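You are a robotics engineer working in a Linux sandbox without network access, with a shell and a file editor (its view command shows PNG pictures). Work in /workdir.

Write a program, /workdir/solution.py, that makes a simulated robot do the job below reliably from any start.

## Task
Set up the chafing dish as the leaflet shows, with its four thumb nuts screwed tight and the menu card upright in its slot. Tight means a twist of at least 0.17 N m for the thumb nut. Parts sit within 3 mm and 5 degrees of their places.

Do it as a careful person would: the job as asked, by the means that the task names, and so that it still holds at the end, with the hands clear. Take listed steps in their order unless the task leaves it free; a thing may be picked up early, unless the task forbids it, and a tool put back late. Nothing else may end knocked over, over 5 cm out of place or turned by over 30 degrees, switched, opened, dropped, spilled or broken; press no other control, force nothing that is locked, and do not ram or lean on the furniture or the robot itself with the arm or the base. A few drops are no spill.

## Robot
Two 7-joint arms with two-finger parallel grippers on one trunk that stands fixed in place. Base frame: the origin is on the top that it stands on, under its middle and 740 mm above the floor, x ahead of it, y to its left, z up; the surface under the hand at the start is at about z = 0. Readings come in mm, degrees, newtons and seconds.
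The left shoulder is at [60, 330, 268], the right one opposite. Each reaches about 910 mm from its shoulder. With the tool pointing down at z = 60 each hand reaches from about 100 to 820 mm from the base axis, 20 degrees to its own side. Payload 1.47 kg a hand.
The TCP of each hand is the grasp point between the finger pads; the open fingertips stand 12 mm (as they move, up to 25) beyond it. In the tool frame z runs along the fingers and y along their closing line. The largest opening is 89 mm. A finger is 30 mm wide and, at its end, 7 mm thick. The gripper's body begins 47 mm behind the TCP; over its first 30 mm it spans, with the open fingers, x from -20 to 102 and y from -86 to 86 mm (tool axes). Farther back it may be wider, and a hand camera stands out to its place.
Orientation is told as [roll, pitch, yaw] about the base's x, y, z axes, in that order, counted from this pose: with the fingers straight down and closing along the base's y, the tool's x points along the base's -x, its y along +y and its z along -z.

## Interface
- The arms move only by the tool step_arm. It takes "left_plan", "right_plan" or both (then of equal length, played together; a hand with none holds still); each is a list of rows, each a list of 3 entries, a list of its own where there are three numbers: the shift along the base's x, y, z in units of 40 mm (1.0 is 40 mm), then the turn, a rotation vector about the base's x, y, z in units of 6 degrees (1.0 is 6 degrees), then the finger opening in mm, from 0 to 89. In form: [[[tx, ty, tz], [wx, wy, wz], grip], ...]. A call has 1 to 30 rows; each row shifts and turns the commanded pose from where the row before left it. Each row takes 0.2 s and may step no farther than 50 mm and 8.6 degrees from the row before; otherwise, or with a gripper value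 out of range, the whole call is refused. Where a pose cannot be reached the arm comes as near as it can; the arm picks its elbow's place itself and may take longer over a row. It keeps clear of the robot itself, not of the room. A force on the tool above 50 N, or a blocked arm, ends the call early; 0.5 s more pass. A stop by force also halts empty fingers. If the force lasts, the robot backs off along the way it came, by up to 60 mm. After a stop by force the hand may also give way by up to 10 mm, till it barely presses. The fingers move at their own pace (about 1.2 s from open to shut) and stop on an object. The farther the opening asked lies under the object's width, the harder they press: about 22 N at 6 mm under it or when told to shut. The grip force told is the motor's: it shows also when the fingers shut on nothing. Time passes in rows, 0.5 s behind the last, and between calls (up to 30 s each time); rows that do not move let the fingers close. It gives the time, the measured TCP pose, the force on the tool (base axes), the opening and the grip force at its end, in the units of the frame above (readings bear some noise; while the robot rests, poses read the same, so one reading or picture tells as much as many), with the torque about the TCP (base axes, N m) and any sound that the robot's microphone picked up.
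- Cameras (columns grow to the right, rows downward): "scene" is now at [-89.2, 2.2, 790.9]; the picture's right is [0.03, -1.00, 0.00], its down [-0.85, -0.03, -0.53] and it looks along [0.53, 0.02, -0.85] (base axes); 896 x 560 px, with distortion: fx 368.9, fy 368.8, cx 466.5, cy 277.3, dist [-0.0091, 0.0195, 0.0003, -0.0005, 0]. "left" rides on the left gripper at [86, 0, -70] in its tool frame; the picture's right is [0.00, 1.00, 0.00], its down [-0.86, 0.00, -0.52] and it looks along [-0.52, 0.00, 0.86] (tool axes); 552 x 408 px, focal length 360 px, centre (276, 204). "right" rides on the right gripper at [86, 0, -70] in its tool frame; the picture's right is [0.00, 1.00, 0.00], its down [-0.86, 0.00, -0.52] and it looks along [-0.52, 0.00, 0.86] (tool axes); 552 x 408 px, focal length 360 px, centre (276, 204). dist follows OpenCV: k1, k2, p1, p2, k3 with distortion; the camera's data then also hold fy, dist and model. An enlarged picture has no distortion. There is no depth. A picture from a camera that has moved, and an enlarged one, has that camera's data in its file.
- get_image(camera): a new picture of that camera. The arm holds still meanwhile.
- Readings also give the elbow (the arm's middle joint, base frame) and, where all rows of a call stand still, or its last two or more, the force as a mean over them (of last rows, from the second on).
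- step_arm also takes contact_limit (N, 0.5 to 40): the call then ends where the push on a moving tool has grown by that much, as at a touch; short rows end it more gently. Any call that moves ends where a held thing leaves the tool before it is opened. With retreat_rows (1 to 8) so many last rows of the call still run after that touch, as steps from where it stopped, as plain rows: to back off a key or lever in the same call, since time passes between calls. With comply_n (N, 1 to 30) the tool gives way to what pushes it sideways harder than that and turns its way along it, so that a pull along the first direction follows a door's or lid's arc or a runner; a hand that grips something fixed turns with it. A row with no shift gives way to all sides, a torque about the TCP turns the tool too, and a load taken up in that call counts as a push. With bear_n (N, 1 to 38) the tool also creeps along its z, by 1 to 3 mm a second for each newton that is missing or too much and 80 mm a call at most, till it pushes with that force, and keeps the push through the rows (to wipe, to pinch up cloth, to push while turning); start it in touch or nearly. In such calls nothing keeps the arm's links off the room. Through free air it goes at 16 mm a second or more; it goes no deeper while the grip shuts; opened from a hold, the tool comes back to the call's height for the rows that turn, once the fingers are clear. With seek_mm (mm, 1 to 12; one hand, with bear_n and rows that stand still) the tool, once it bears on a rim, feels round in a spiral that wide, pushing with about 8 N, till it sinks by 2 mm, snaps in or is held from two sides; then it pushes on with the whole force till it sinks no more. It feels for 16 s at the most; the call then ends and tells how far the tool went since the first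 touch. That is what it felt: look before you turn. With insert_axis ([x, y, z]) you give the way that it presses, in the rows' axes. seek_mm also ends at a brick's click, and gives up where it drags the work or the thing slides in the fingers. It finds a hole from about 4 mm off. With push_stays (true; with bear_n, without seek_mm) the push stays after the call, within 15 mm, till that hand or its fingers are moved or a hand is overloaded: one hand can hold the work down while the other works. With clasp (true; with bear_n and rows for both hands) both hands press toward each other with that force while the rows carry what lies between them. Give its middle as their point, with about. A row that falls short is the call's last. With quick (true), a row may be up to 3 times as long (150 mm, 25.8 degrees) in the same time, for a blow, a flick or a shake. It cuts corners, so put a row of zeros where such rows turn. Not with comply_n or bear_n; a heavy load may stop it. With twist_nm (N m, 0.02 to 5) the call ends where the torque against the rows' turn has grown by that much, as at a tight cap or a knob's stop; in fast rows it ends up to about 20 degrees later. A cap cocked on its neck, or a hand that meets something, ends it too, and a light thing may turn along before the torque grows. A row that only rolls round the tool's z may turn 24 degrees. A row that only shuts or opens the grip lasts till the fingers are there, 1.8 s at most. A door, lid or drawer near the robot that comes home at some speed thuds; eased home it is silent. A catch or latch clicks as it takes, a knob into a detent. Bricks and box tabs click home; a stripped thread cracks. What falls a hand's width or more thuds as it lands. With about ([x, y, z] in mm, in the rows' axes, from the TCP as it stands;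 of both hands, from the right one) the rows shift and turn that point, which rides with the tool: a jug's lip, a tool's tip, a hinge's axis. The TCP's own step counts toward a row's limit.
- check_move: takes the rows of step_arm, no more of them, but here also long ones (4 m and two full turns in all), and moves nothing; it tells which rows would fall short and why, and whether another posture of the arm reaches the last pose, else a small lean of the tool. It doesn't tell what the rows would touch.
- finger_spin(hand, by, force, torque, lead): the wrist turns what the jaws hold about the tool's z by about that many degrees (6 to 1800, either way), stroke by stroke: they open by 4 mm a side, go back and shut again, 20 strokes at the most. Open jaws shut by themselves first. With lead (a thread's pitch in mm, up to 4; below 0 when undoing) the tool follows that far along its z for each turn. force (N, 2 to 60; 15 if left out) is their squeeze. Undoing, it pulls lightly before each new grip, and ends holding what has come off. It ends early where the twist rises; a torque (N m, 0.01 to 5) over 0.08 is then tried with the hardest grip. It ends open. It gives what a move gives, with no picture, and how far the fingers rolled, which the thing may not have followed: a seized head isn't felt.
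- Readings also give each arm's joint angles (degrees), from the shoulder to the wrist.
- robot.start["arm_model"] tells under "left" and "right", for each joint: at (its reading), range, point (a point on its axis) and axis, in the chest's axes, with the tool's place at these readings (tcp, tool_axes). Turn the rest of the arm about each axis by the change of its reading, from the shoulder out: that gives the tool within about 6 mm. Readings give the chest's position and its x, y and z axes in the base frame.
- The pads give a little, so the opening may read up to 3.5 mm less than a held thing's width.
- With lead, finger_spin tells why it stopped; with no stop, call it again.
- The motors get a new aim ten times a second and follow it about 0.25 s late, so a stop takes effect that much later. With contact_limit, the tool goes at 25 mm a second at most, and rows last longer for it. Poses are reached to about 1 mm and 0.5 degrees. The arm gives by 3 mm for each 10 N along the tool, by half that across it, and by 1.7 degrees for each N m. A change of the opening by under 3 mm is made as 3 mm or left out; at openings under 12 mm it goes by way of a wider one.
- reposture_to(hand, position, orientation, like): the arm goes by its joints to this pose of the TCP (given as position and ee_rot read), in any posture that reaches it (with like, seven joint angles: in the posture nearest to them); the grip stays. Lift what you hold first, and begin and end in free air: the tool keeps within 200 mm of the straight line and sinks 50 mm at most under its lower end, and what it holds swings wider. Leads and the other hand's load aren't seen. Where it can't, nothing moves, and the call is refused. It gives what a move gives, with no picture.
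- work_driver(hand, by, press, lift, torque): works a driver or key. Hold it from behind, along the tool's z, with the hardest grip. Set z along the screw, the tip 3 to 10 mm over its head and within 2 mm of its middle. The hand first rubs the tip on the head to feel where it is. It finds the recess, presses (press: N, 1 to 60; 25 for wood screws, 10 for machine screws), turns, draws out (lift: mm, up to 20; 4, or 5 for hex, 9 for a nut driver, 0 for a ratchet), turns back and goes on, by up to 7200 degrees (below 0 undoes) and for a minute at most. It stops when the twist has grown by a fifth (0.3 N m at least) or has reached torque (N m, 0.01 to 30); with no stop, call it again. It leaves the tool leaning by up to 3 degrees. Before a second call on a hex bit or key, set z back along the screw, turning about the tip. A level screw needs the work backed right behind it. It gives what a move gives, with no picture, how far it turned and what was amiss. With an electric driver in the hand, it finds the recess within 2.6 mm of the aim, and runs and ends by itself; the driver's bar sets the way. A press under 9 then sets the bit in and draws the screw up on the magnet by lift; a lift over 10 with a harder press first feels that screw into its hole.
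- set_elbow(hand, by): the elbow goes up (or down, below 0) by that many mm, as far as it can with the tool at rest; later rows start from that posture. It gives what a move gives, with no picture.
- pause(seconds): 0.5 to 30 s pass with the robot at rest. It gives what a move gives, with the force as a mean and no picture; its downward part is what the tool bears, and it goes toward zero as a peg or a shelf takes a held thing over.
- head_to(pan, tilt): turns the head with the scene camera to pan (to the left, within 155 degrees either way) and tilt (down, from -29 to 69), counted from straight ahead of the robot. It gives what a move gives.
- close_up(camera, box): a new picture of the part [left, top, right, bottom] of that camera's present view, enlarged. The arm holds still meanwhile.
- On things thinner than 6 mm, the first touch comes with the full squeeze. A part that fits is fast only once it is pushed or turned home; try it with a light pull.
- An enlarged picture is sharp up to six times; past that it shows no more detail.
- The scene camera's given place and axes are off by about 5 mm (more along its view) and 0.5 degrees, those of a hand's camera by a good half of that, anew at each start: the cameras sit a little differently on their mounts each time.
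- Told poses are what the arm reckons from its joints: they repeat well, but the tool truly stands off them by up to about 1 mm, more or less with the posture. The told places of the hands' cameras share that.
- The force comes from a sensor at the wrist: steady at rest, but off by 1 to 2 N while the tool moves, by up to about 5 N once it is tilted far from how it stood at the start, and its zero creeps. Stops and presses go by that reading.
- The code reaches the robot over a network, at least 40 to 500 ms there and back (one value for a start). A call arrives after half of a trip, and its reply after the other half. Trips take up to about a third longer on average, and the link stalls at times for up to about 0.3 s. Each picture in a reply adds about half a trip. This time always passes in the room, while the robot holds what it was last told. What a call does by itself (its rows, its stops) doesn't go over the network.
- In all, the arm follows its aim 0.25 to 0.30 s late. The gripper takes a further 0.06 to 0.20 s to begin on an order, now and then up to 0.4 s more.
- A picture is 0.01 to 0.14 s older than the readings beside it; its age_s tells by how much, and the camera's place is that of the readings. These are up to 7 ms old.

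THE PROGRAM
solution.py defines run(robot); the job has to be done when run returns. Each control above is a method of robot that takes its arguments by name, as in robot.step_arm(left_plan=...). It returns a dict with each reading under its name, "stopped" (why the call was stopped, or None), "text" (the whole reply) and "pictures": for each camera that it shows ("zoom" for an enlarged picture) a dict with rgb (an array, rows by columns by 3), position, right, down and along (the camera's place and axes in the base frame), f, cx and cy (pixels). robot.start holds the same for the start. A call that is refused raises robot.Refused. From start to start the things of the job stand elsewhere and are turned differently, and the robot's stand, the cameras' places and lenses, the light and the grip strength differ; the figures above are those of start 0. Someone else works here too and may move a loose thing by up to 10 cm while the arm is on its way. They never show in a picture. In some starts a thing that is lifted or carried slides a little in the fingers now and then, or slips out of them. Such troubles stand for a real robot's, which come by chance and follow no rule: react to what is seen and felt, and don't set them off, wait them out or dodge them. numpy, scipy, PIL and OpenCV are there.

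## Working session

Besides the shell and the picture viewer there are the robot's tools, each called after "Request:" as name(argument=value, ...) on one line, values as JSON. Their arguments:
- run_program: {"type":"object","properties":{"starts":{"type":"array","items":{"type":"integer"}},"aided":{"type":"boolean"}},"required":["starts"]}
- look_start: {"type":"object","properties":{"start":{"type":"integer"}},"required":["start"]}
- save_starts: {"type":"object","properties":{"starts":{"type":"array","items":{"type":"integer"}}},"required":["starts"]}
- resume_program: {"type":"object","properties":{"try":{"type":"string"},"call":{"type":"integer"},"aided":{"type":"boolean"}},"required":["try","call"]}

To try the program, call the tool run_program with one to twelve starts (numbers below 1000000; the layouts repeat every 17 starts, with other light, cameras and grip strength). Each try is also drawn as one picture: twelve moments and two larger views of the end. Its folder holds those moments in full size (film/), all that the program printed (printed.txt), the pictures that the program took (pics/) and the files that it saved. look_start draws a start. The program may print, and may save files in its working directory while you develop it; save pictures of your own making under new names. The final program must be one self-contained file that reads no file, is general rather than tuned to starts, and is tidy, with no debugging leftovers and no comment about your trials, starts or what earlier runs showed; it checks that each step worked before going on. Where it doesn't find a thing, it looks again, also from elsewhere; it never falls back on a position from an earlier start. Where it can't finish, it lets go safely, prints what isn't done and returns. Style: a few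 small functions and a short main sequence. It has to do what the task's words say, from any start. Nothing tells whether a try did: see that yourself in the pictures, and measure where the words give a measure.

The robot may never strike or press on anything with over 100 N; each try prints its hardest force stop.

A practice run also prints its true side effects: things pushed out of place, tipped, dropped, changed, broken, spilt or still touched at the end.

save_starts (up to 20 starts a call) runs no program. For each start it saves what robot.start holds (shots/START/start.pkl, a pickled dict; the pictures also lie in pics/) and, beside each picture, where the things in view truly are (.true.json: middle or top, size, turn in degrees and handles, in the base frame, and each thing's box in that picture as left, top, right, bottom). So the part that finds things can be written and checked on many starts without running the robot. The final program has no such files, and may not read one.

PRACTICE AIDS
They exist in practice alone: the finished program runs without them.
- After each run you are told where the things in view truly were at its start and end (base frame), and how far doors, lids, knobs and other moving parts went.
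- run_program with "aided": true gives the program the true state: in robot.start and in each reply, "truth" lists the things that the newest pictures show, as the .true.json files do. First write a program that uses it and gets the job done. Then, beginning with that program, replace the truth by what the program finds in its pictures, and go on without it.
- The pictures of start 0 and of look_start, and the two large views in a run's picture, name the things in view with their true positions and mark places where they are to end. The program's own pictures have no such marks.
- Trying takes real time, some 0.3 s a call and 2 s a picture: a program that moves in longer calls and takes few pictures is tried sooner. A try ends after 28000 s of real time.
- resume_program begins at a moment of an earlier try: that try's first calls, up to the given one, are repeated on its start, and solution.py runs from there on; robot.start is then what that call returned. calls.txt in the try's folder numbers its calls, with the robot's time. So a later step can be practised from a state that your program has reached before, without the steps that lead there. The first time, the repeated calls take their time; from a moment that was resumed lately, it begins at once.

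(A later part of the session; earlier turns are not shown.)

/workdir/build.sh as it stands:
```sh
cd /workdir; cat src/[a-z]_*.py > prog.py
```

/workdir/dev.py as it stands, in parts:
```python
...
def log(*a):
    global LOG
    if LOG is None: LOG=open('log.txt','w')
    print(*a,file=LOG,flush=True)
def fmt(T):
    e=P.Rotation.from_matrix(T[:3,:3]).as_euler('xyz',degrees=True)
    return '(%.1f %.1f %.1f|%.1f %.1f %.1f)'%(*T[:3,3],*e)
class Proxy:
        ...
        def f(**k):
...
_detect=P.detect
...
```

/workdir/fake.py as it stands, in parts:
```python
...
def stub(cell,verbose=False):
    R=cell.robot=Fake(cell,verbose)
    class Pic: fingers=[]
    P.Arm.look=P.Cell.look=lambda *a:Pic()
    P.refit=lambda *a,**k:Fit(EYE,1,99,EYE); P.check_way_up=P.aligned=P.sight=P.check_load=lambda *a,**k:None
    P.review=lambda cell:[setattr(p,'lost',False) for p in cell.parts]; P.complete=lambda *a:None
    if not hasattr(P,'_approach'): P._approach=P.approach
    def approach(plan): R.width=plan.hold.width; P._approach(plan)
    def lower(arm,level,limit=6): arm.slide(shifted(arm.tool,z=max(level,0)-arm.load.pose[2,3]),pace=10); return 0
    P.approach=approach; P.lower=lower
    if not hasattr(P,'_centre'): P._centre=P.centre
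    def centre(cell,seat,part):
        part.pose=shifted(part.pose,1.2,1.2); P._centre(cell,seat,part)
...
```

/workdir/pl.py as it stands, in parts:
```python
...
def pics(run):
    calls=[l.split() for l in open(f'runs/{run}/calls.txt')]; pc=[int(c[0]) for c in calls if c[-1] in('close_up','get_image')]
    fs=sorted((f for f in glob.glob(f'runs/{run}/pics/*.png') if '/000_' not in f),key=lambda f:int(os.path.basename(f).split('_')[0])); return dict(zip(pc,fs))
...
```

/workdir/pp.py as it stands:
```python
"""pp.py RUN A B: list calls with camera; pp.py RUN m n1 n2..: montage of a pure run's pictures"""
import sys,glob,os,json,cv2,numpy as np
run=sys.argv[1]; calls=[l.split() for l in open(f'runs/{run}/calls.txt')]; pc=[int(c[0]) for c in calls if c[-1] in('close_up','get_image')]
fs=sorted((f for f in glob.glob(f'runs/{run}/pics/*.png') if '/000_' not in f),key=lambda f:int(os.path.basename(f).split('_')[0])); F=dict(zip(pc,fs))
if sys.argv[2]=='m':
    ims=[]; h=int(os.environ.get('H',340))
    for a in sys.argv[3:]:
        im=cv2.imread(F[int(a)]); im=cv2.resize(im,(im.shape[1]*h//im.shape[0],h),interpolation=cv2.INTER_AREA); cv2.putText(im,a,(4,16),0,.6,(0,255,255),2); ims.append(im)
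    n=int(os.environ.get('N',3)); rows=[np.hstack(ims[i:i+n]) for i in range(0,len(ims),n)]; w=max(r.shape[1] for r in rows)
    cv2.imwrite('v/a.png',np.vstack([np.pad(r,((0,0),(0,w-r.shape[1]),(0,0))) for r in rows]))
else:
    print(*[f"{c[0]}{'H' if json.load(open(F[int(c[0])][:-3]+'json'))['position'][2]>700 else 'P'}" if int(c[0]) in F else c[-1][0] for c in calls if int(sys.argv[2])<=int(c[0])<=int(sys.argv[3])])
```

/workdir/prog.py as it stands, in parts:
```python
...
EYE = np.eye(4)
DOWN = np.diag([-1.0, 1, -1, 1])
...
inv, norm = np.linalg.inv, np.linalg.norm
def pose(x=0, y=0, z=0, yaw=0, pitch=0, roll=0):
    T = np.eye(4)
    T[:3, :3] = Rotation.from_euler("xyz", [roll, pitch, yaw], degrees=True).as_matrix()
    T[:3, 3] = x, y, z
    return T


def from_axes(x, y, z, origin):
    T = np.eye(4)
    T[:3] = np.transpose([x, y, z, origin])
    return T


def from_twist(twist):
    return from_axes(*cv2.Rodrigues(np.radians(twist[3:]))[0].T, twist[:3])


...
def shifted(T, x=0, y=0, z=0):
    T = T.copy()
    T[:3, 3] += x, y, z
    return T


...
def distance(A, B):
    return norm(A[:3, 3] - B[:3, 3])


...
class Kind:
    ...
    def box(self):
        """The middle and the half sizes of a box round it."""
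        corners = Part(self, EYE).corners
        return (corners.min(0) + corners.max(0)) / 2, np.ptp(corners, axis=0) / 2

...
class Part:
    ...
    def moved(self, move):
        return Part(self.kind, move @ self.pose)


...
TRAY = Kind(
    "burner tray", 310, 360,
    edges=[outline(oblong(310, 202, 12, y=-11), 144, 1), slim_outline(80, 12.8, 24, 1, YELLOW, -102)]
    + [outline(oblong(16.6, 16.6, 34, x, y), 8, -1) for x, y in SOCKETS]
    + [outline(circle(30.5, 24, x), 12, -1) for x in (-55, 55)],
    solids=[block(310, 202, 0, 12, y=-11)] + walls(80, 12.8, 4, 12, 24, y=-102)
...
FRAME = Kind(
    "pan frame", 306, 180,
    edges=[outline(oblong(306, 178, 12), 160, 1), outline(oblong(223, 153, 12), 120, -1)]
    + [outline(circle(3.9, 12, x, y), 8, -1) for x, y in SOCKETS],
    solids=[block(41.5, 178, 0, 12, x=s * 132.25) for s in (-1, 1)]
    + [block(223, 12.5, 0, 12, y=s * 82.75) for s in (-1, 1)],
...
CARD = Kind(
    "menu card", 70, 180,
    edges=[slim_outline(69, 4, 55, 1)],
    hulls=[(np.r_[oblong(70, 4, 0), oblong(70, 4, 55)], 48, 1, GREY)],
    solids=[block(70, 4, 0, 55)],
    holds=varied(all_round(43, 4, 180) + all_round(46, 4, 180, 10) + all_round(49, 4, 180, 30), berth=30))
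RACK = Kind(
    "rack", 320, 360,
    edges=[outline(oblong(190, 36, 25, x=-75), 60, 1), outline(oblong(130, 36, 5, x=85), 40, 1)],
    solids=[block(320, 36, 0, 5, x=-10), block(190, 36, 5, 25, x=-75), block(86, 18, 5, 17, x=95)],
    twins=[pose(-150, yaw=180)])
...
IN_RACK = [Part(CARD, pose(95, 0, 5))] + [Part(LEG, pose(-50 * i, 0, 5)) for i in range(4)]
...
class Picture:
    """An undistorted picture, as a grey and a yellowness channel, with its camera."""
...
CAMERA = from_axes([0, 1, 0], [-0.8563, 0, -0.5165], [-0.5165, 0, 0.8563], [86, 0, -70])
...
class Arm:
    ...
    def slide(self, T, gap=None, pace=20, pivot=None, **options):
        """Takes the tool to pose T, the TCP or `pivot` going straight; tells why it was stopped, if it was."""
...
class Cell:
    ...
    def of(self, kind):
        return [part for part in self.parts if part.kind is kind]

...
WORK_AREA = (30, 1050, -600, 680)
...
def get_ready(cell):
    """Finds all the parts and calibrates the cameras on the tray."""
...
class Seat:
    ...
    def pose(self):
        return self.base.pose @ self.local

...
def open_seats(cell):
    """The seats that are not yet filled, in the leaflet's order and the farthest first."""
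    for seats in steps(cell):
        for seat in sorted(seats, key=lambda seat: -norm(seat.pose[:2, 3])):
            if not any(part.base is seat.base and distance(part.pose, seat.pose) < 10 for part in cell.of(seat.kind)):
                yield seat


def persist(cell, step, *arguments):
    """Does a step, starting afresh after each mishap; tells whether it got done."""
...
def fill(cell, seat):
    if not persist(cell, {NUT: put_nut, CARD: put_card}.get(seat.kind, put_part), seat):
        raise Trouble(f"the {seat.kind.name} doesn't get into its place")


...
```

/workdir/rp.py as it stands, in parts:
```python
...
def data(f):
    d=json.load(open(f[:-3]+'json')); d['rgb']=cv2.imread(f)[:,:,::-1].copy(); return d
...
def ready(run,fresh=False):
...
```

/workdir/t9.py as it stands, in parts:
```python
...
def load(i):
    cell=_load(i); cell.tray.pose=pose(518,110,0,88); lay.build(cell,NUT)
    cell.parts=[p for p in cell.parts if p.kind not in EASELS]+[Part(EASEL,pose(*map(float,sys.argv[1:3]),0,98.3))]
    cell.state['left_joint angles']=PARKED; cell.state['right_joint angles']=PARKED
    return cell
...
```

```bash
cd /workdir && cat > rp3.py <<'E'
"""replays a whole pure run on its recorded pictures (needs prog.py = that run's code)"""
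import rp,dev,lay,sys,pl,prog as P
from prog import *
run=sys.argv[1]; last=int(sys.argv[2])
class R(rp.Replay):
    def close_up(s,camera,box):
        r=super().close_up(camera,box); d=r['pictures']['zoom']
        if dev.N[0]>last: raise SystemExit
        f0,c0,size=(360,np.array([276,204]),552) if camera!='scene' else (s.cell.head['f'],np.array([s.cell.head['cx'],s.cell.head['cy']]),896)
        k=d['f']/f0; got=np.r_[c0-np.array([d['cx'],d['cy']])/k]
        if abs(got-box[:2]).max()>4: dev.log('#',dev.N[0],camera,'asked',np.round(box),'recorded',got.round(),round(size/k))
        if camera!='scene':
            arm=s.cell.arms[camera=='right']; T=from_axes(d['right'],d['down'],d['along'],d['position'])@inv(CAMERA)
            if distance(T,arm.tool)>6: dev.log('#',dev.N[0],'tool off',dev.fmt(T),dev.fmt(arm.tool))
            r.update({f'{arm.name}_position':T[:3,3],f'{arm.name}_ee_rot':Rotation.from_matrix((T@DOWN)[:3,:3]).as_euler('xyz',degrees=True)})
        return r
cell=lay.load(int(run.split('start')[1])%17); cell.parts=[]; r=cell.robot=R(cell,run)
_a=P.approach
def approach(plan): r.width=plan.hold.width; _a(plan)
def lower(arm,level,limit=6): arm.slide(shifted(arm.tool,z=max(level,0)-arm.load.pose[2,3]),pace=10); return 0
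P.approach,P.lower=approach,lower; dev.log=lambda *a:print(dev.N[0],*a,flush=True); P.carry=dev._carry
P.get_ready(cell); P.persist(cell,P.set_tray)
while seat:=next(open_seats(cell),None): P.fill(cell,seat); print('card',dev.fmt(cell.of(CARD)[0].pose))
E
cp solution_049.py prog.py; export OMP_NUM_THREADS=1; python rp3.py 049_start264 335 2>&1 | grep -v -e "fit burner" -e "fit thumb" | cut -c1-170 | tail -n +18 | head -90; sh build.sh
```

```text
42    detect fuel can [  30 1050 -600  680] ['(437.8 276.7 0.0|0.0 0.0 -0.0)', '(298.0 340.3 0.0|0.0 0.0 -0.0)'] 0.7s
42    detect thumb nut [  30 1050 -600  680] ['(411.8 213.0 0.0|0.0 0.0 -0.2)', '(485.1 139.6 0.0|0.0 0.0 1.1)', '(485.7 229.6 0.0|0.0 0.0 1.9)', '(520.2 182.4 0.0|0.0 0.
43 # 43 scene asked [275. 243. 499. 383.] recorded [305. 221.] 224
44 # 44 scene asked [305. 221. 529. 361.] recorded [275. 243.] 224
45 # 45 scene asked [273. 221. 497. 361.] recorded [291. 211.] 224
46 # 46 scene asked [291. 211. 515. 351.] recorded [272. 220.] 224
47 == PLAN menu card left 33 (0.0 0.0 70.6|0.0 0.0 0.0) [ 21.  23.   0.  96.   0.  61. -28.] 0.6
47 == PLAN menu card left 22 (2.0 0.0 73.1|0.0 12.0 0.0) [ 19.  15.   0. 109.   8.  45. -36.] 0.5
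47 == PLAN menu card left 12 (2.0 0.0 70.1|0.0 12.0 0.0) [ 19.  16.   0. 109.   9.  45. -36.] 0.2
48 == PLAN fuel can left 9 (0.0 0.0 38.2|0.0 0.0 60.0) [   8.   -9.    0.  143.   -0.   46. -112.] 1.6
51 # 51 left asked [186.  97. 366. 230.] recorded [177.  92.] 194
51    fit fuel can 1 OK q0.84 n71 (437.8 277.7 0.0|-0.0 -0.0 -0.0) d [0. 1. 0.] [0. 0. 0.]  0.0s
53 # 53 left asked [153. 141. 399. 323.] recorded [141. 134.] 265
53    fit fuel can 1 OK q0.85 n68 (437.1 278.5 0.0|-0.0 -0.0 -0.0) d [-0.7  0.9  0. ] [0. 0. 0.]  0.0s
56 # 56 left asked [125. 179. 427. 403.] recorded [111. 168.] 321
56    fit fuel can 1 OK q0.87 n66 (437.4 279.2 0.0|0.1 -0.1 -0.0) d [0.3 0.6 0. ] [ 0.1 -0.1 -0. ]  0.0s
63    load fuel can OK q0.87 n66 q0.72 n47 (554.7 -155.0 85.9|0.1 -0.0 -7.1) d [ 0.6 -1.1  1.5] [-0.1 -0.   0. ]  vs0
67    load fuel can OK q0.84 n66 q0.55 n48 (552.9 -152.2 41.9|0.1 -0.1 -7.1) d [-0.   0.1  0.1] [ 0. -0.  0.]  vs0
74    fit fuel can 1 OK q0.52 n140 (553.8 -153.4 12.4|-0.0 0.0 -7.3) d [ 0.5 -0.6  0.4] [-0.  0. -0.]  0.0s
card (598.1 126.4 5.0|0.0 0.0 130.9)
78 == PLAN fuel can right 12 (0.3 -1.3 40.9|0.0 12.0 -75.0) [ 68.  46.   0.  67.   8.  58. -41.] 1.4
81    fit fuel can 1 OK q0.73 n76 (299.9 342.1 0.0|-0.0 -0.0 -0.0) d [2.  1.8 0. ] [0. 0. 0.]  0.1s
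83    fit fuel can 1 FAIL q0.10 n69 (302.3 339.7 0.0|-0.0 -0.0 -0.0) d [ 2.4 -2.4 -0. ] [0. 0. 0.]  0.0s
Trying again: the fuel can is not where it should be
89    detect fuel can [  30 1050 -600  680] ['(323.3 282.0 0.0|0.0 0.0 0.0)'] 0.7s
89 == PLACES fuel can lost [300. 342.  20.] [[290, 343, 10], [297, 269, 10]] truth []
98 == MAKE fuel can [323. 282.  20.] 3 q0.73 [324.2 283.   22.6] lean1 truth None 2s
98 == PLAN fuel can right 1 (0.0 0.0 38.2|0.0 0.0 -45.0) [67. 45.  0. 66. -0. 69. 86.] 0.3
103    fit fuel can 1 OK q0.84 n70 (323.9 282.1 -0.0|0.0 0.0 -154.1) d [-0.6 -0.8 -0. ] [0. 0. 0.]  0.0s
105    fit fuel can 1 OK q0.85 n69 (323.8 282.3 0.0|-0.0 0.0 -154.1) d [-0.1  0.2  0. ] [0. 0. 0.]  0.0s
108    fit fuel can 1 OK q0.86 n66 (322.9 280.8 0.0|-0.0 0.0 -154.1) d [-0.9 -1.5  0. ] [ 0.1 -0.  -0. ]  0.0s
113    load fuel can OK q0.93 n66 q0.61 n59 (486.8 -66.6 84.7|0.1 0.1 -156.8) d [ 0.6 -0.2  0.7] [-0.2 -0.1  0. ]  vs0
117    load fuel can OK q0.91 n66 q0.53 n59 (486.6 -67.7 41.4|0.1 0.1 -156.9) d [-0.1  0.   0.1] [-0. -0.  0.]  vs0
124    fit fuel can 1 OK q0.53 n145 (487.9 -66.0 12.1|0.0 -0.0 -156.9) d [1.5 1.6 0.1] [-0.  0.  0.]  0.0s
card (598.1 126.4 5.0|0.0 0.0 130.9)
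127 == PLAN leg right 18 (0.0 2.1 106.6|0.0 12.0 90.0) [ 32.  42.   0.  63.   2.  63. -10.] 0.6
130    fit leg 1 OK q0.87 n68 (662.3 54.0 5.0|-0.0 -0.0 131.7) d [ 2.  -0.7  0. ] [ 0.  -0.   0.8]  0.0s
132    fit leg 1 OK q0.86 n68 (662.5 54.1 5.0|-0.0 -0.0 130.8) d [0.2 0.1 0. ] [ 0.  -0.  -0.9]  0.0s
135    fit leg 1 OK q0.86 n68 (662.9 53.4 5.0|0.0 -0.4 131.6) d [ 0.4 -0.8  0. ] [0.3 0.3 0.8]  0.0s
141    load leg OK q0.93 n71 q0.39 n30 (652.2 -179.2 94.2|0.1 -0.2 127.9) d [-0.  -0.1 -0. ] [-0. -0. -0.]  vs0
145    load leg OK q0.89 n71 q0.78 n29 (651.7 -180.6 52.4|-0.2 -0.1 128.6) d [0.1 0.5 0.6] [0.1 0.1 0.2]  vs0
156    fit leg 1 OK q0.78 n122 (651.9 -181.0 11.8|-0.0 -0.0 127.8) d [ 0.5 -0.1 -0.2] [ 0.  -0.  -0.2]  0.0s
card (598.1 126.4 5.0|0.0 0.0 130.9)
159 == PLAN leg left 20 (4.1 0.0 92.9|0.0 24.0 0.0) [ 25.  43.   0.  68.  13.  48. -30.] 0.8
162    fit leg 1 OK q0.94 n69 (726.5 -20.8 5.0|0.0 0.0 129.8) d [0.7 0.1 0. ] [-0.   0.  -1.1]  0.0s
164    fit leg 1 OK q0.93 n68 (726.3 -20.7 5.0|0.0 0.0 129.9) d [-0.1  0.1 -0. ] [-0.  0.  0.]  0.0s
167    fit leg 1 OK q0.91 n66 (726.2 -19.5 5.0|0.4 0.0 129.5) d [-0.2  1.1 -0. ] [-0.3  0.3 -0.3]  0.0s
174    load leg OK q0.95 n70 q0.37 n21 (557.3 -255.2 95.7|0.1 0.1 128.1) d [-0.1 -0.1  0.3] [ 0.  0. -0.]  vs0
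178    load leg OK q0.92 n70 q0.50 n19 (555.7 -254.7 52.4|0.1 0.1 128.1) d [0.1 0.1 0.3] [-0.  0.  0.]  vs0
189    fit leg 1 OK q0.88 n124 (556.1 -253.4 12.1|0.1 0.0 128.3) d [ 0.2 -0.   0.1] [-0.1  0.   0.4]  0.0s
card (598.1 126.4 5.0|0.0 0.0 130.9)
192 == PLAN leg left 12 (2.1 0.0 91.6|0.0 12.0 0.0) [ 25.  41.   0.  66.   6.  62. -26.] 0.3
195    fit leg 1 OK q0.89 n69 (693.8 17.1 5.0|0.0 0.0 129.7) d [ 0.7  0.2 -0. ] [-0.   0.  -1.2]  0.0s
197    fit leg 1 OK q0.92 n68 (693.7 17.4 5.0|0.0 0.0 130.7) d [-0.1  0.3  0. ] [-0.  -0.   0.9]  0.0s
200    fit leg 1 OK q0.83 n62 (693.2 17.6 5.0|-0.0 0.0 131.0) d [-0.5  0.1 -0. ] [ 0.  -0.   0.4]  0.0s
206    load leg OK q0.87 n64 q0.50 n21 (481.5 35.8 93.9|0.1 -0.0 127.7) d [ 0.2 -0.1  0.2] [-0.  -0.1  0. ]  vs0
210    load leg OK q0.88 n65 q0.35 n20 (483.0 36.0 52.1|-0.2 0.2 127.7) d [-0.2 -0.1 -0.1] [-0. -0. -0.]  vs0
223    fit leg 1 OK q0.78 n123 (483.1 36.1 11.9|0.0 0.1 127.4) d [ 0.3  0.9 -0.1] [-0.1 -0.  -0.5]  0.0s
card (598.1 126.4 5.0|0.0 0.0 130.9)
226 == PLAN leg right 31 (0.0 4.1 92.9|-0.0 24.0 90.0) [ 19.  42.   0.  70.  12.  47. -28.] 0.6
229    fit leg 1 OK q0.89 n69 (759.9 -60.2 5.0|0.0 0.0 130.7) d [ 1.3 -1.5  0. ] [-0.  -0.  -0.2]  0.0s
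231    fit leg 1 OK q0.92 n69 (760.1 -60.0 5.0|0.0 0.0 130.2) d [ 0.1  0.2 -0. ] [-0.  -0.  -0.5]  0.0s
234    fit leg 1 OK q0.90 n68 (760.3 -60.6 5.0|0.0 -0.3 130.6) d [ 0.3 -0.6  0. ] [0.2 0.2 0.4]  0.0s
240    load leg OK q0.91 n71 q0.56 n52 (388.1 -39.9 94.3|0.0 -0.2 -142.4) d [ 0.2 -0.1  0. ] [-0.  0. -0.]  vs0
244    load leg OK q0.91 n71 q0.56 n51 (389.7 -38.1 51.9|-0.0 -0.2 -141.9) d [ 0. -0.  0.] [-0.  0.  0.]  vs0
253    fit leg 1 OK q0.72 n121 (389.0 -37.5 12.0|0.1 -0.0 -142.1) d [-0.6  0.4 -0. ] [-0.1 -0.  -0.1]  0.0s
card (598.1 126.4 5.0|0.0 0.0 130.9)
257 == PLAN pan frame right 48 (132.2 3.6 28.5|-0.0 24.0 90.0) [  8.  48.   0.  70.  22.  46. -54.] 0.6
257 == PLAN pan frame right 48 (132.2 3.6 28.5|-0.0 24.0 90.0) [  8.  48.   0.  70.  22.  46. -54.] 0.6
257 == PLAN pan frame right 117 (132.2 15.6 28.5|-0.0 24.0 90.0) [  6.  53.   0.  60.  21.  50. -53.] 1.5
257 == PLAN pan frame right 110 (132.2 15.6 28.5|-0.0 24.0 90.0) [  8.  53.   0.  61.  21.  49. -52.] 1.5
257 == PLAN pan frame right 75 (132.2 15.6 28.5|-0.0 24.0 90.0) [  9.  50.   0.  66.  21.  47. -52.] 1.1
257 == PLAN pan frame right 49 (132.2 3.6 28.5|-0.0 24.0 90.0) [ 10.  49.   0.  68.  21.  46. -51.] 0.7
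257 == PLAN pan frame right 46 (132.2 3.6 28.5|-0.0 24.0 90.0) [ 10.  45.   0.  75.  22.  43. -52.] 0.5
257 == PLAN pan frame right 32 (132.2 1.8 27.0|0.0 12.0 90.0) [ 11.  49.   0.  63.   9.  58. -42.] 0.2
257 == PLAN pan frame right 35 (132.2 31.8 29.3|0.0 12.0 90.0) [  8.  49.   0.  63.   9.  59. -45.] 0.9
257 == PLAN pan frame right 29 (132.2 1.8 27.0|0.0 12.0 90.0) [ 10.  48.   0.  67.   9.  57. -43.] 0.3
257 == PLAN pan frame right 34 (132.2 31.8 29.3|0.0 12.0 90.0) [  8.  49.   0.  63.   9.  59. -45.] 0.9
257 == PLAN pan frame right 30 (132.2 1.8 27.0|0.0 12.0 90.0) [  8.  48.   0.  66.   9.  57. -45.] 0.3
257 == PLAN pan frame right 31 (132.2 61.8 29.3|0.0 12.0 90.0) [  6.  43.   0.  73.  10.  55. -48.] 0.8
257 == PLAN pan frame right 34 (132.2 1.8 27.0|0.0 12.0 90.0) [  7.  51.   0.  61.   9.  60. -45.] 0.3
257 == PLAN pan frame right 33 (132.2 61.8 29.3|0.0 12.0 90.0) [  6.  43.   0.  73.  10.  55. -48.] 0.9
257 == PLAN pan frame right 48 (132.2 3.6 28.5|-0.0 24.0 90.0) [  5.  47.   0.  71.  23.  46. -57.] 0.5
257 == PLAN pan frame right 64 (132.2 3.6 28.5|-0.0 24.0 90.0) [  5.  51.   0.  64.  22.  49. -56.] 0.7
257 == PLAN pan frame right 100 (132.2 15.6 28.5|-0.0 24.0 90.0) [  5.  52.   0.  63.  22.  50. -55.] 1.2
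257 == PLAN pan frame right 50 (132.2 3.6 28.5|-0.0 24.0 90.0) [ 12.  50.   0.  67.  20.  46. -49.] 0.7
257 == PLAN pan frame right 35 (132.2 1.8 27.0|0.0 12.0 90.0) [ 13.  52.   0.  60.   8.  59. -39.] 0.3
257 == PLAN pan frame right 27 (132.2 1.8 27.0|0.0 12.0 90.0) [ 12.  45.   0.  70.   9.  55. -41.] 0.2
257 == PLAN pan frame right 53 (132.2 3.6 30.8|-0.0 24.0 90.0) [  8.  47.   0.  70.  22.  46. -54.] 1.0
257 == PLAN pan frame right 25 (132.2 1.8 27.0|0.0 12.0 90.0) [ 10.  43.   0.  75.   9.  53. -44.] 0.2
```

```bash
cd /workdir && cp solution_049.py prog.py; export OMP_NUM_THREADS=1; python rp3.py 049_start264 335 > /tmp/264.log 2>&1; sh build.sh; grep -v -e "fit burner" -e "PLAN pan fr" /tmp/264.log | awk '$1+0>=257 || /^[^0-9]/' | cut -c1-170 | tail -n +8 | head -40; grep -c "tool off" /tmp/264.log; grep "#" /tmp/264.log | cut -c1-150 | head -20
```

```text
259 # 259 tool off (825.6 -296.6 245.2|179.9 -31.0 0.4) (849.3 -271.2 244.6|-180.0 -31.1 -0.0)
259    fit pan frame 1 OK q0.99 n295 (889.5 -272.6 -0.0|-0.0 -0.0 138.8) d [ 2.7 -1.4 -0. ] [0.  0.  0.2]  0.0s
   skip 262
   skip 263
266 # 266 right asked [151.   0. 552. 296.] recorded [0. 0.] 552
266 # 266 tool off (689.4 -396.8 257.4|-179.9 13.8 -149.9) (745.5 -231.5 130.8|180.0 -24.0 48.6)
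266    fit pan frame 1 OK q0.94 n312 (889.3 -272.8 0.0|-0.0 0.0 139.0) d [-0.3 -0.2  0. ] [-0.  -0.   0.2]  0.0s
269 # 269 right asked [ 59.   0. 552. 364.] recorded [0. 0.] 552
269 # 269 tool off (826.2 -297.1 325.6|179.6 -31.0 0.4) (747.7 -234.1 49.8|180.0 -24.0 49.0)
269    fit pan frame 1 OK q0.97 n302 (889.9 -273.3 0.0|-0.0 0.0 138.7) d [ 0.7 -0.6  0. ] [-0.  -0.  -0.3]  0.0s
273 # 273 right asked [ 59.   0. 552. 364.] recorded [0. 0.] 552
273 # 273 tool off (852.6 -273.3 245.4|179.7 -30.9 0.4) (748.6 -233.9 49.8|180.0 -24.0 48.7)
273    fit pan frame 1 OK q0.99 n287 (889.6 -273.2 0.0|-0.0 0.0 138.9) d [-0.4  0.1 -0. ] [0.  0.  0.1]  0.0s
Trying again: the pan frame is not where it should be
   skip 276
   skip 278
   skip 281
   skip 291
   skip 292
293 # 293 scene asked [201. 149. 714. 469.] recorded [398. 168.] 224
   skip 296
   skip 299
   skip 303
   skip 304
305 # 305 scene asked [462. 207. 800. 418.] recorded [398. 180.] 224
305    fit leaflet 1 OK q0.57 n27 (387.7 -396.3 -0.0|0.0 -0.0 140.6) d [ 0.9 -0.1 -0. ] [-0.   0.   0.2]  0.1s
   skip 315
316 # 316 scene asked [338. 175. 562. 315.] recorded [397. 190.] 224
316    fit rack 2 OK q0.91 n149 (659.9 54.2 -0.0|0.0 -0.0 131.0) d [-0.5 -0.4 -0. ] [0. 0. 0.]  0.0s
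319 # 319 scene asked [390. 214. 614. 354.] recorded [202. 148.] 512
319    detect pan frame [  30 1050 -600  680] [] 1.4s
319 == PLACES pan frame lost [ 890. -273.    6.] [[682, -384, 10], [680, -147, 10], [679, 84, 10]] truth []
320 # 320 scene asked [478. 170. 744. 336.] recorded [394. 135.] 224
   skip 321
324 # 324 right asked [  0.   0. 552. 408.] recorded [28.  0.] 495
324 # 324 tool off (743.1 -173.1 171.7|-179.9 14.0 -149.8) (618.6 -493.8 304.3|-180.0 -1.1 -120.0)
327 # 327 tool off (782.3 -130.3 192.9|179.7 -31.1 0.4) (705.0 -424.1 327.0|-180.0 -16.1 -60.0)
329 # 329 tool off (801.4 -162.0 192.8|179.7 -30.8 60.4) (705.0 -344.2 327.0|180.0 -16.1 60.0)
329 == MAKE pan frame [ 682. -384.   10.] 3 NONE truth None 10s
332 # 332 scene asked [392. 171. 655. 336.] recorded [419. 161.] 224
8
43 # 43 scene asked [275. 243. 499. 383.] recorded [305. 221.] 224
44 # 44 scene asked [305. 221. 529. 361.] recorded [275. 243.] 224
45 # 45 scene asked [273. 221. 497. 361.] recorded [291. 211.] 224
46 # 46 scene asked [291. 211. 515. 351.] recorded [272. 220.] 224
51 # 51 left asked [186.  97. 366. 230.] recorded [177.  92.] 194
53 # 53 left asked [153. 141. 399. 323.] recorded [141. 134.] 265
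56 # 56 left asked [125. 179. 427. 403.] recorded [111. 168.] 321
259 # 259 tool off (825.6 -296.6 245.2|179.9 -31.0 0.4) (849.3 -271.2 244.6|-180.0 -31.1 -0.0)
266 # 266 right asked [151.   0. 552. 296.] recorded [0. 0.] 552
266 # 266 tool off (689.4 -396.8 257.4|-179.9 13.8 -149.9) (745.5 -231.5 130.8|180.0 -24.0 48.6)
269 # 269 right asked [ 59.   0. 552. 364.] recorded [0. 0.] 552
269 # 269 tool off (826.2 -297.1 325.6|179.6 -31.0 0.4) (747.7 -234.1 49.8|180.0 -24.0 49.0)
273 # 273 right asked [ 59.   0. 552. 364.] recorded [0. 0.] 552
273 # 273 tool off (852.6 -273.3 245.4|179.7 -30.9 0.4) (748.6 -233.9 49.8|180.0 -24.0 48.7)
293 # 293 scene asked [201. 149. 714. 469.] recorded [398. 168.] 224
305 # 305 scene asked [462. 207. 800. 418.] recorded [398. 180.] 224
316 # 316 scene asked [338. 175. 562. 315.] recorded [397. 190.] 224
319 # 319 scene asked [390. 214. 614. 354.] recorded [202. 148.] 512
320 # 320 scene asked [478. 170. 744. 336.] recorded [394. 135.] 224
324 # 324 right asked [  0.   0. 552. 408.] recorded [28.  0.] 495
```

```bash
cd /workdir && cat > t14.py <<'E'
import rp,dev,pl,lay,glob,json,sys
import prog as P
from prog import *
from t11 import heads
def one(seed):
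    run='049_start264'; rng=np.random.default_rng(seed)
    cell=rp.ready(run); true=lay.load(9).of(RACK)[0].pose
    cell.parts=[p for p in cell.parts if p.kind in [TRAY]+EASELS]
    p=Picture(rp.data(pl.pics(run)[42]),cell.mount@from_twist(rng.normal(size=6)*[.5,.5,1,.04,.04,.04]))
    del dev.LAST[1:]
    T=dev._detect(cell,[Part(RACK,EYE)]+IN_RACK,p,WORK_AREA)
    q=[f.quality for f in dev.LAST[1:]]; out=f'{distance(T[0],true):.0f} {max(q[:32]):.2f}>{max(q):.2f}'
    for tw in (EYE,RACK.twins[0]):
        c=cell.parts[:]; cell.parts+=[q.moved(T[0]@tw) for q in [Part(RACK,EYE)]+IN_RACK]
        del dev.LAST[1:]
        out+=' '+str([dev.fmt(x) for x in dev._detect(cell,[Part(FRAME,EYE)],p,WORK_AREA)])+str(np.sort([f.quality for f in dev.LAST[1:]])[:-5:-1]); cell.parts=c
    return out
if __name__=='__main__':
    from multiprocessing import Pool
    for l in Pool(2).imap(one,range(16)): print(l,flush=True)
E
export OMP_NUM_THREADS=1; time python t14.py
```

```text
1 0.86>0.86 ['(887.2 -270.8 0.0|0.0 0.0 138.6)'][1. 1. 1. 1.] ['(861.8 -296.2 0.0|0.0 0.0 137.9)'][1. 1. 1. 1.]
3 0.86>0.86 ['(885.6 -272.2 0.0|0.0 0.0 138.6)'][1. 1. 1. 1.] ['(858.5 -296.3 0.0|0.0 0.0 138.0)'][1. 1. 1. 1.]
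3 0.86>0.86 ['(885.0 -273.0 0.0|0.0 0.0 138.5)'][1. 1. 1. 1.] ['(853.9 -294.7 0.0|0.0 0.0 138.2)'][1. 1. 1. 1.]
1 0.86>0.86 ['(887.8 -271.8 0.0|0.0 0.0 138.6)'][1. 1. 1. 1.] ['(863.3 -297.5 0.0|0.0 0.0 137.9)'][1. 1. 1. 1.]
1 0.86>0.86 ['(888.2 -269.4 0.0|0.0 0.0 138.7)'][1. 1. 1. 1.] [][1. 1. 1. 1.]
1 0.86>0.86 ['(887.4 -271.8 0.0|0.0 0.0 138.6)'][1. 1. 1. 1.] ['(865.4 -298.6 0.0|0.0 0.0 137.8)'][1. 1. 1. 1.]
4 0.86>0.86 ['(884.4 -272.9 0.0|0.0 0.0 138.6)'][1. 1. 1. 1.] ['(856.4 -296.3 0.0|0.0 0.0 138.0)'][1. 1. 1. 1.]
2 0.86>0.86 ['(886.2 -270.6 0.0|0.0 0.0 138.7)'][1. 1. 1. 1.] ['(860.8 -295.9 0.0|0.0 0.0 138.0)'][1. 1. 1. 1.]
2 0.86>0.86 ['(886.7 -268.3 0.0|0.0 0.0 138.7)'][1. 1. 1. 1.] [][1. 1. 1. 1.]
2 0.86>0.86 ['(886.3 -271.7 0.0|0.0 0.0 138.6)'][1. 1. 1. 1.] ['(864.1 -298.4 0.0|0.0 0.0 137.8)'][1. 1. 1. 1.]
1 0.86>0.86 ['(886.9 -270.5 0.0|0.0 0.0 138.6)'][1. 1. 1. 1.] ['(864.0 -296.9 0.0|0.0 0.0 137.9)'][1. 1. 1. 1.]
1 0.86>0.86 ['(886.5 -270.8 0.0|0.0 0.0 138.7)'][1. 1. 1. 1.] [][1. 1. 1. 1.]
2 0.86>0.86 ['(887.2 -272.3 0.0|0.0 0.0 138.6)'][1. 1. 1. 1.] [][1. 1. 1. 1.]
3 0.86>0.86 ['(888.5 -273.3 0.0|0.0 0.0 138.6)'][1. 1. 1. 1.] ['(865.0 -299.5 0.0|0.0 0.0 137.8)'][1. 1. 1. 1.]
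3 0.86>0.86 ['(884.5 -271.5 0.0|0.0 0.0 138.6)'][1. 1. 1. 1.] ['(854.6 -294.0 0.0|0.0 0.0 138.2)'][1. 1. 1. 1.]
1 0.86>0.86 ['(886.9 -271.1 0.0|0.0 0.0 138.6)'][1. 1. 1. 1.] ['(860.6 -296.0 0.0|0.0 0.0 137.9)'][1. 1. 1. 1.]
real	1m10.999s
user	2m19.820s
sys	0m0.767s
```

```bash
cd /workdir && cat > t14.py <<'E'
import rp,dev,pl,lay,glob,json,sys
import prog as P
from prog import *
from t11 import heads
def one(seed):
    run='049_start264'; rng=np.random.default_rng(seed)
    cell=rp.ready(run); true=lay.load(9).of(RACK)[0].pose
    cell.parts=[p for p in cell.parts if p.kind in [TRAY]+EASELS]
    p=Picture(rp.data(pl.pics(run)[42]),cell.mount@from_twist(rng.normal(size=6)*np.array([.5,.5,1,.04,.04,.04])*(.15 if seed%2 else 2)),[s for a in cell.arms for s in a.solids+a.fingers])
    del dev.LAST[1:]
    T=dev._detect(cell,[Part(RACK,EYE)]+IN_RACK,p,WORK_AREA)
    q=[f.quality for f in dev.LAST[1:]]; return f'{distance(T[0],true):.0f}:{max(q[:32]):.2f}>{max(q):.2f}'
if __name__=='__main__':
    from multiprocessing import Pool
    print(*Pool(2).map(one,range(60)))
E
export OMP_NUM_THREADS=1; time python t14.py
```

```text
0:0.86>0.86 1:0.71>0.86 5:0.86>0.86 1:0.86>0.86 3:0.86>0.86 1:0.86>0.86 6:0.86>0.86 1:0.86>0.86 5:0.86>0.86 1:0.86>0.86 1:0.86>0.86 1:0.71>0.86 3:0.86>0.86 1:0.86>0.86 5:0.86>0.86 1:0.86>0.86 3:0.86>0.86 1:0.86>0.86 3:0.86>0.86 1:0.86>0.86 1:0.86>0.86 1:0.86>0.86 2:0.86>0.86 1:0.72>0.86 3:0.86>0.86 1:0.72>0.86 5:0.86>0.86 1:0.72>0.86 2:0.71>0.86 1:0.86>0.86 3:0.86>0.86 1:0.72>0.86 1:0.86>0.86 1:0.86>0.86 3:0.86>0.86 1:0.72>0.86 2:0.74>0.86 1:0.86>0.86 3:0.86>0.86 1:0.86>0.86 2:0.86>0.86 1:0.86>0.86 3:0.86>0.86 1:0.86>0.86 3:0.86>0.86 1:0.86>0.86 2:0.86>0.86 1:0.86>0.86 1:0.86>0.86 1:0.72>0.86 4:0.86>0.86 1:0.86>0.86 1:0.71>0.86 1:0.86>0.86 3:0.86>0.86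 1:0.86>0.86 2:0.86>0.86 1:0.86>0.86 5:0.86>0.86 1:0.86>0.86
real	4m27.919s
user	8m19.627s
sys	0m1.361s
```

```bash
cd /workdir && export OMP_NUM_THREADS=1; python fake.py 1 2 2>&1 | cut -c1-170; awk 'length>120' prog.py | wc -l; python pp.py 047_start253 0 40; N=3 H=400 python pp.py 047_start253 m $(python pp.py 047_start253 0 60 | tr ' ' '\n' | grep -E "[0-9]+H" | sed -n 2p | tr -d H) $(python pp.py 047_start253 0 90 | tr ' ' '\n' | grep -E "[0-9]+P" | tr -d P | sed -n '1,3p;10,11p')
```

```text
multiprocessing.pool.RemoteTraceback: 
"""
Traceback (most recent call last):
  File "/workdir/fake.py", line 86, in whole
    while (seat:=next(P.open_seats(cell),None)) and n<17 and stage(dev.short(seat.kind),lambda:P.fill(cell,seat)): n+=1
                                                             ~~~~~^^^^^^^^^^^^^^^^^^^^^^^^^^^^^^^^^^^^^^^^^^^^^^^
  File "/workdir/fake.py", line 80, in stage
    try: f(); P.clear_hands(cell)
         ~^^
  File "/workdir/fake.py", line 86, in <lambda>
    while (seat:=next(P.open_seats(cell),None)) and n<17 and stage(dev.short(seat.kind),lambda:P.fill(cell,seat)): n+=1
                                                                                               ~~~~~~^^^^^^^^^^^
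  File "/workdir/prog.py", line 2071, in fill
    if not persist(cell, {NUT: put_nut, CARD: put_card}.get(seat.kind, put_part), seat):
           ~~~~~~~^^^^^^^^^^^^^^^^^^^^^^^^^^^^^^^^^^^^^^^^^^^^^^^^^^^^^^^^^^^^^^^^^^^^^
  File "/workdir/prog.py", line 2063, in persist
    step(cell, *arguments)
    ~~~~^^^^^^^^^^^^^^^^^^
  File "/workdir/prog.py", line 1919, in put_nut
    arm = fetch(cell, start)
  File "/workdir/prog.py", line 1826, in fetch
    pick(plan)
    ~~~~^^^^^^
  File "/workdir/prog.py", line 1556, in pick
    if part.kind is NUT and lean(part.pose) < 20 and in_plain_view(cell, part, picture):
                                                     ~~~~~~~~~~~~~^^^^^^^^^^^^^^^^^^^^^
  File "/workdir/prog.py", line 1249, in in_plain_view
    return len(picture.edges([part], cell.solids(but=[part]))[1]) > 0.7 * len(picture.edges([part])[1])
               ^^^^^^^^^^^^^
AttributeError: 'Pic' object has no attribute 'edges'
"""

The above exception was the direct cause of the following exception:

Traceback (most recent call last):
  File "/workdir/fake.py", line 93, in <module>
    for l in Pool(2,maxtasksperchild=1).imap(whole,map(int,a or [0,1,3,4,5,6,7,8,9,10,11,12,13,16])): print(l,flush=True)
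             ~~~~~~~~~~~~~~~~~~~~~~~~~~~~~~~^^^^^^^^^^^^^^^^^^^^^^^^^^^^^^^^^^^^^^^^^^^^^^^^^^^^^^^^
AttributeError: 'Pic' object has no attribute 'edges'
0
s s h 4H r r s r r s 11H 12H 13H 14H 15H 16H r 18P r 20P r s r r 25P r r s 29H 30H r r 33P r 35P r r 38P r s
```

View /workdir/v/a.png

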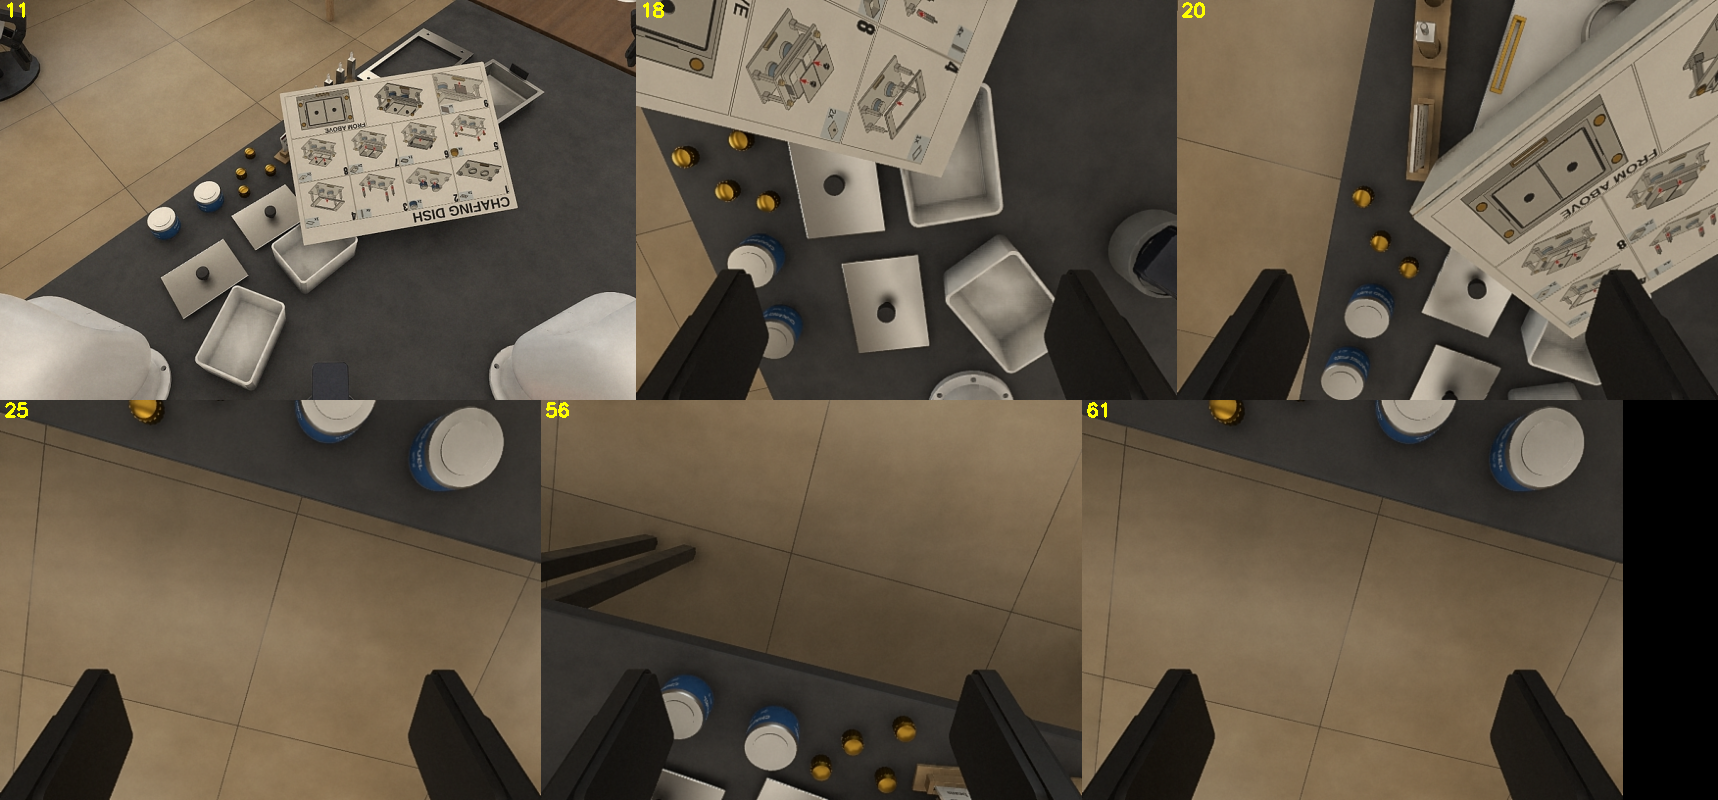

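```bash
cd /workdir && sed -i 's/P.check_way_up=P.aligned=/P.in_plain_view=P.check_way_up=P.aligned=/' fake.py; export OMP_NUM_THREADS=1; python fake.py 1 3 2>&1 | cut -c1-170; cp prog.py solution.py
```

```text
1: 17
   tray (45, 'travel') calls13 3s ['cost 1014>47']
   frame (45, 'travel') calls28 1s ['side0', 'side120', 'side240']
   card (42, 'slide') calls38 2s ['short2@glide/withdraw']
3: 17
   frame (-3, 'slide') calls54 46s ['cost 41>0', 'cost 999>168', 'side120', 'side240']
   card (45, 'travel') calls39 3s ['short14@glide/withdraw']
```

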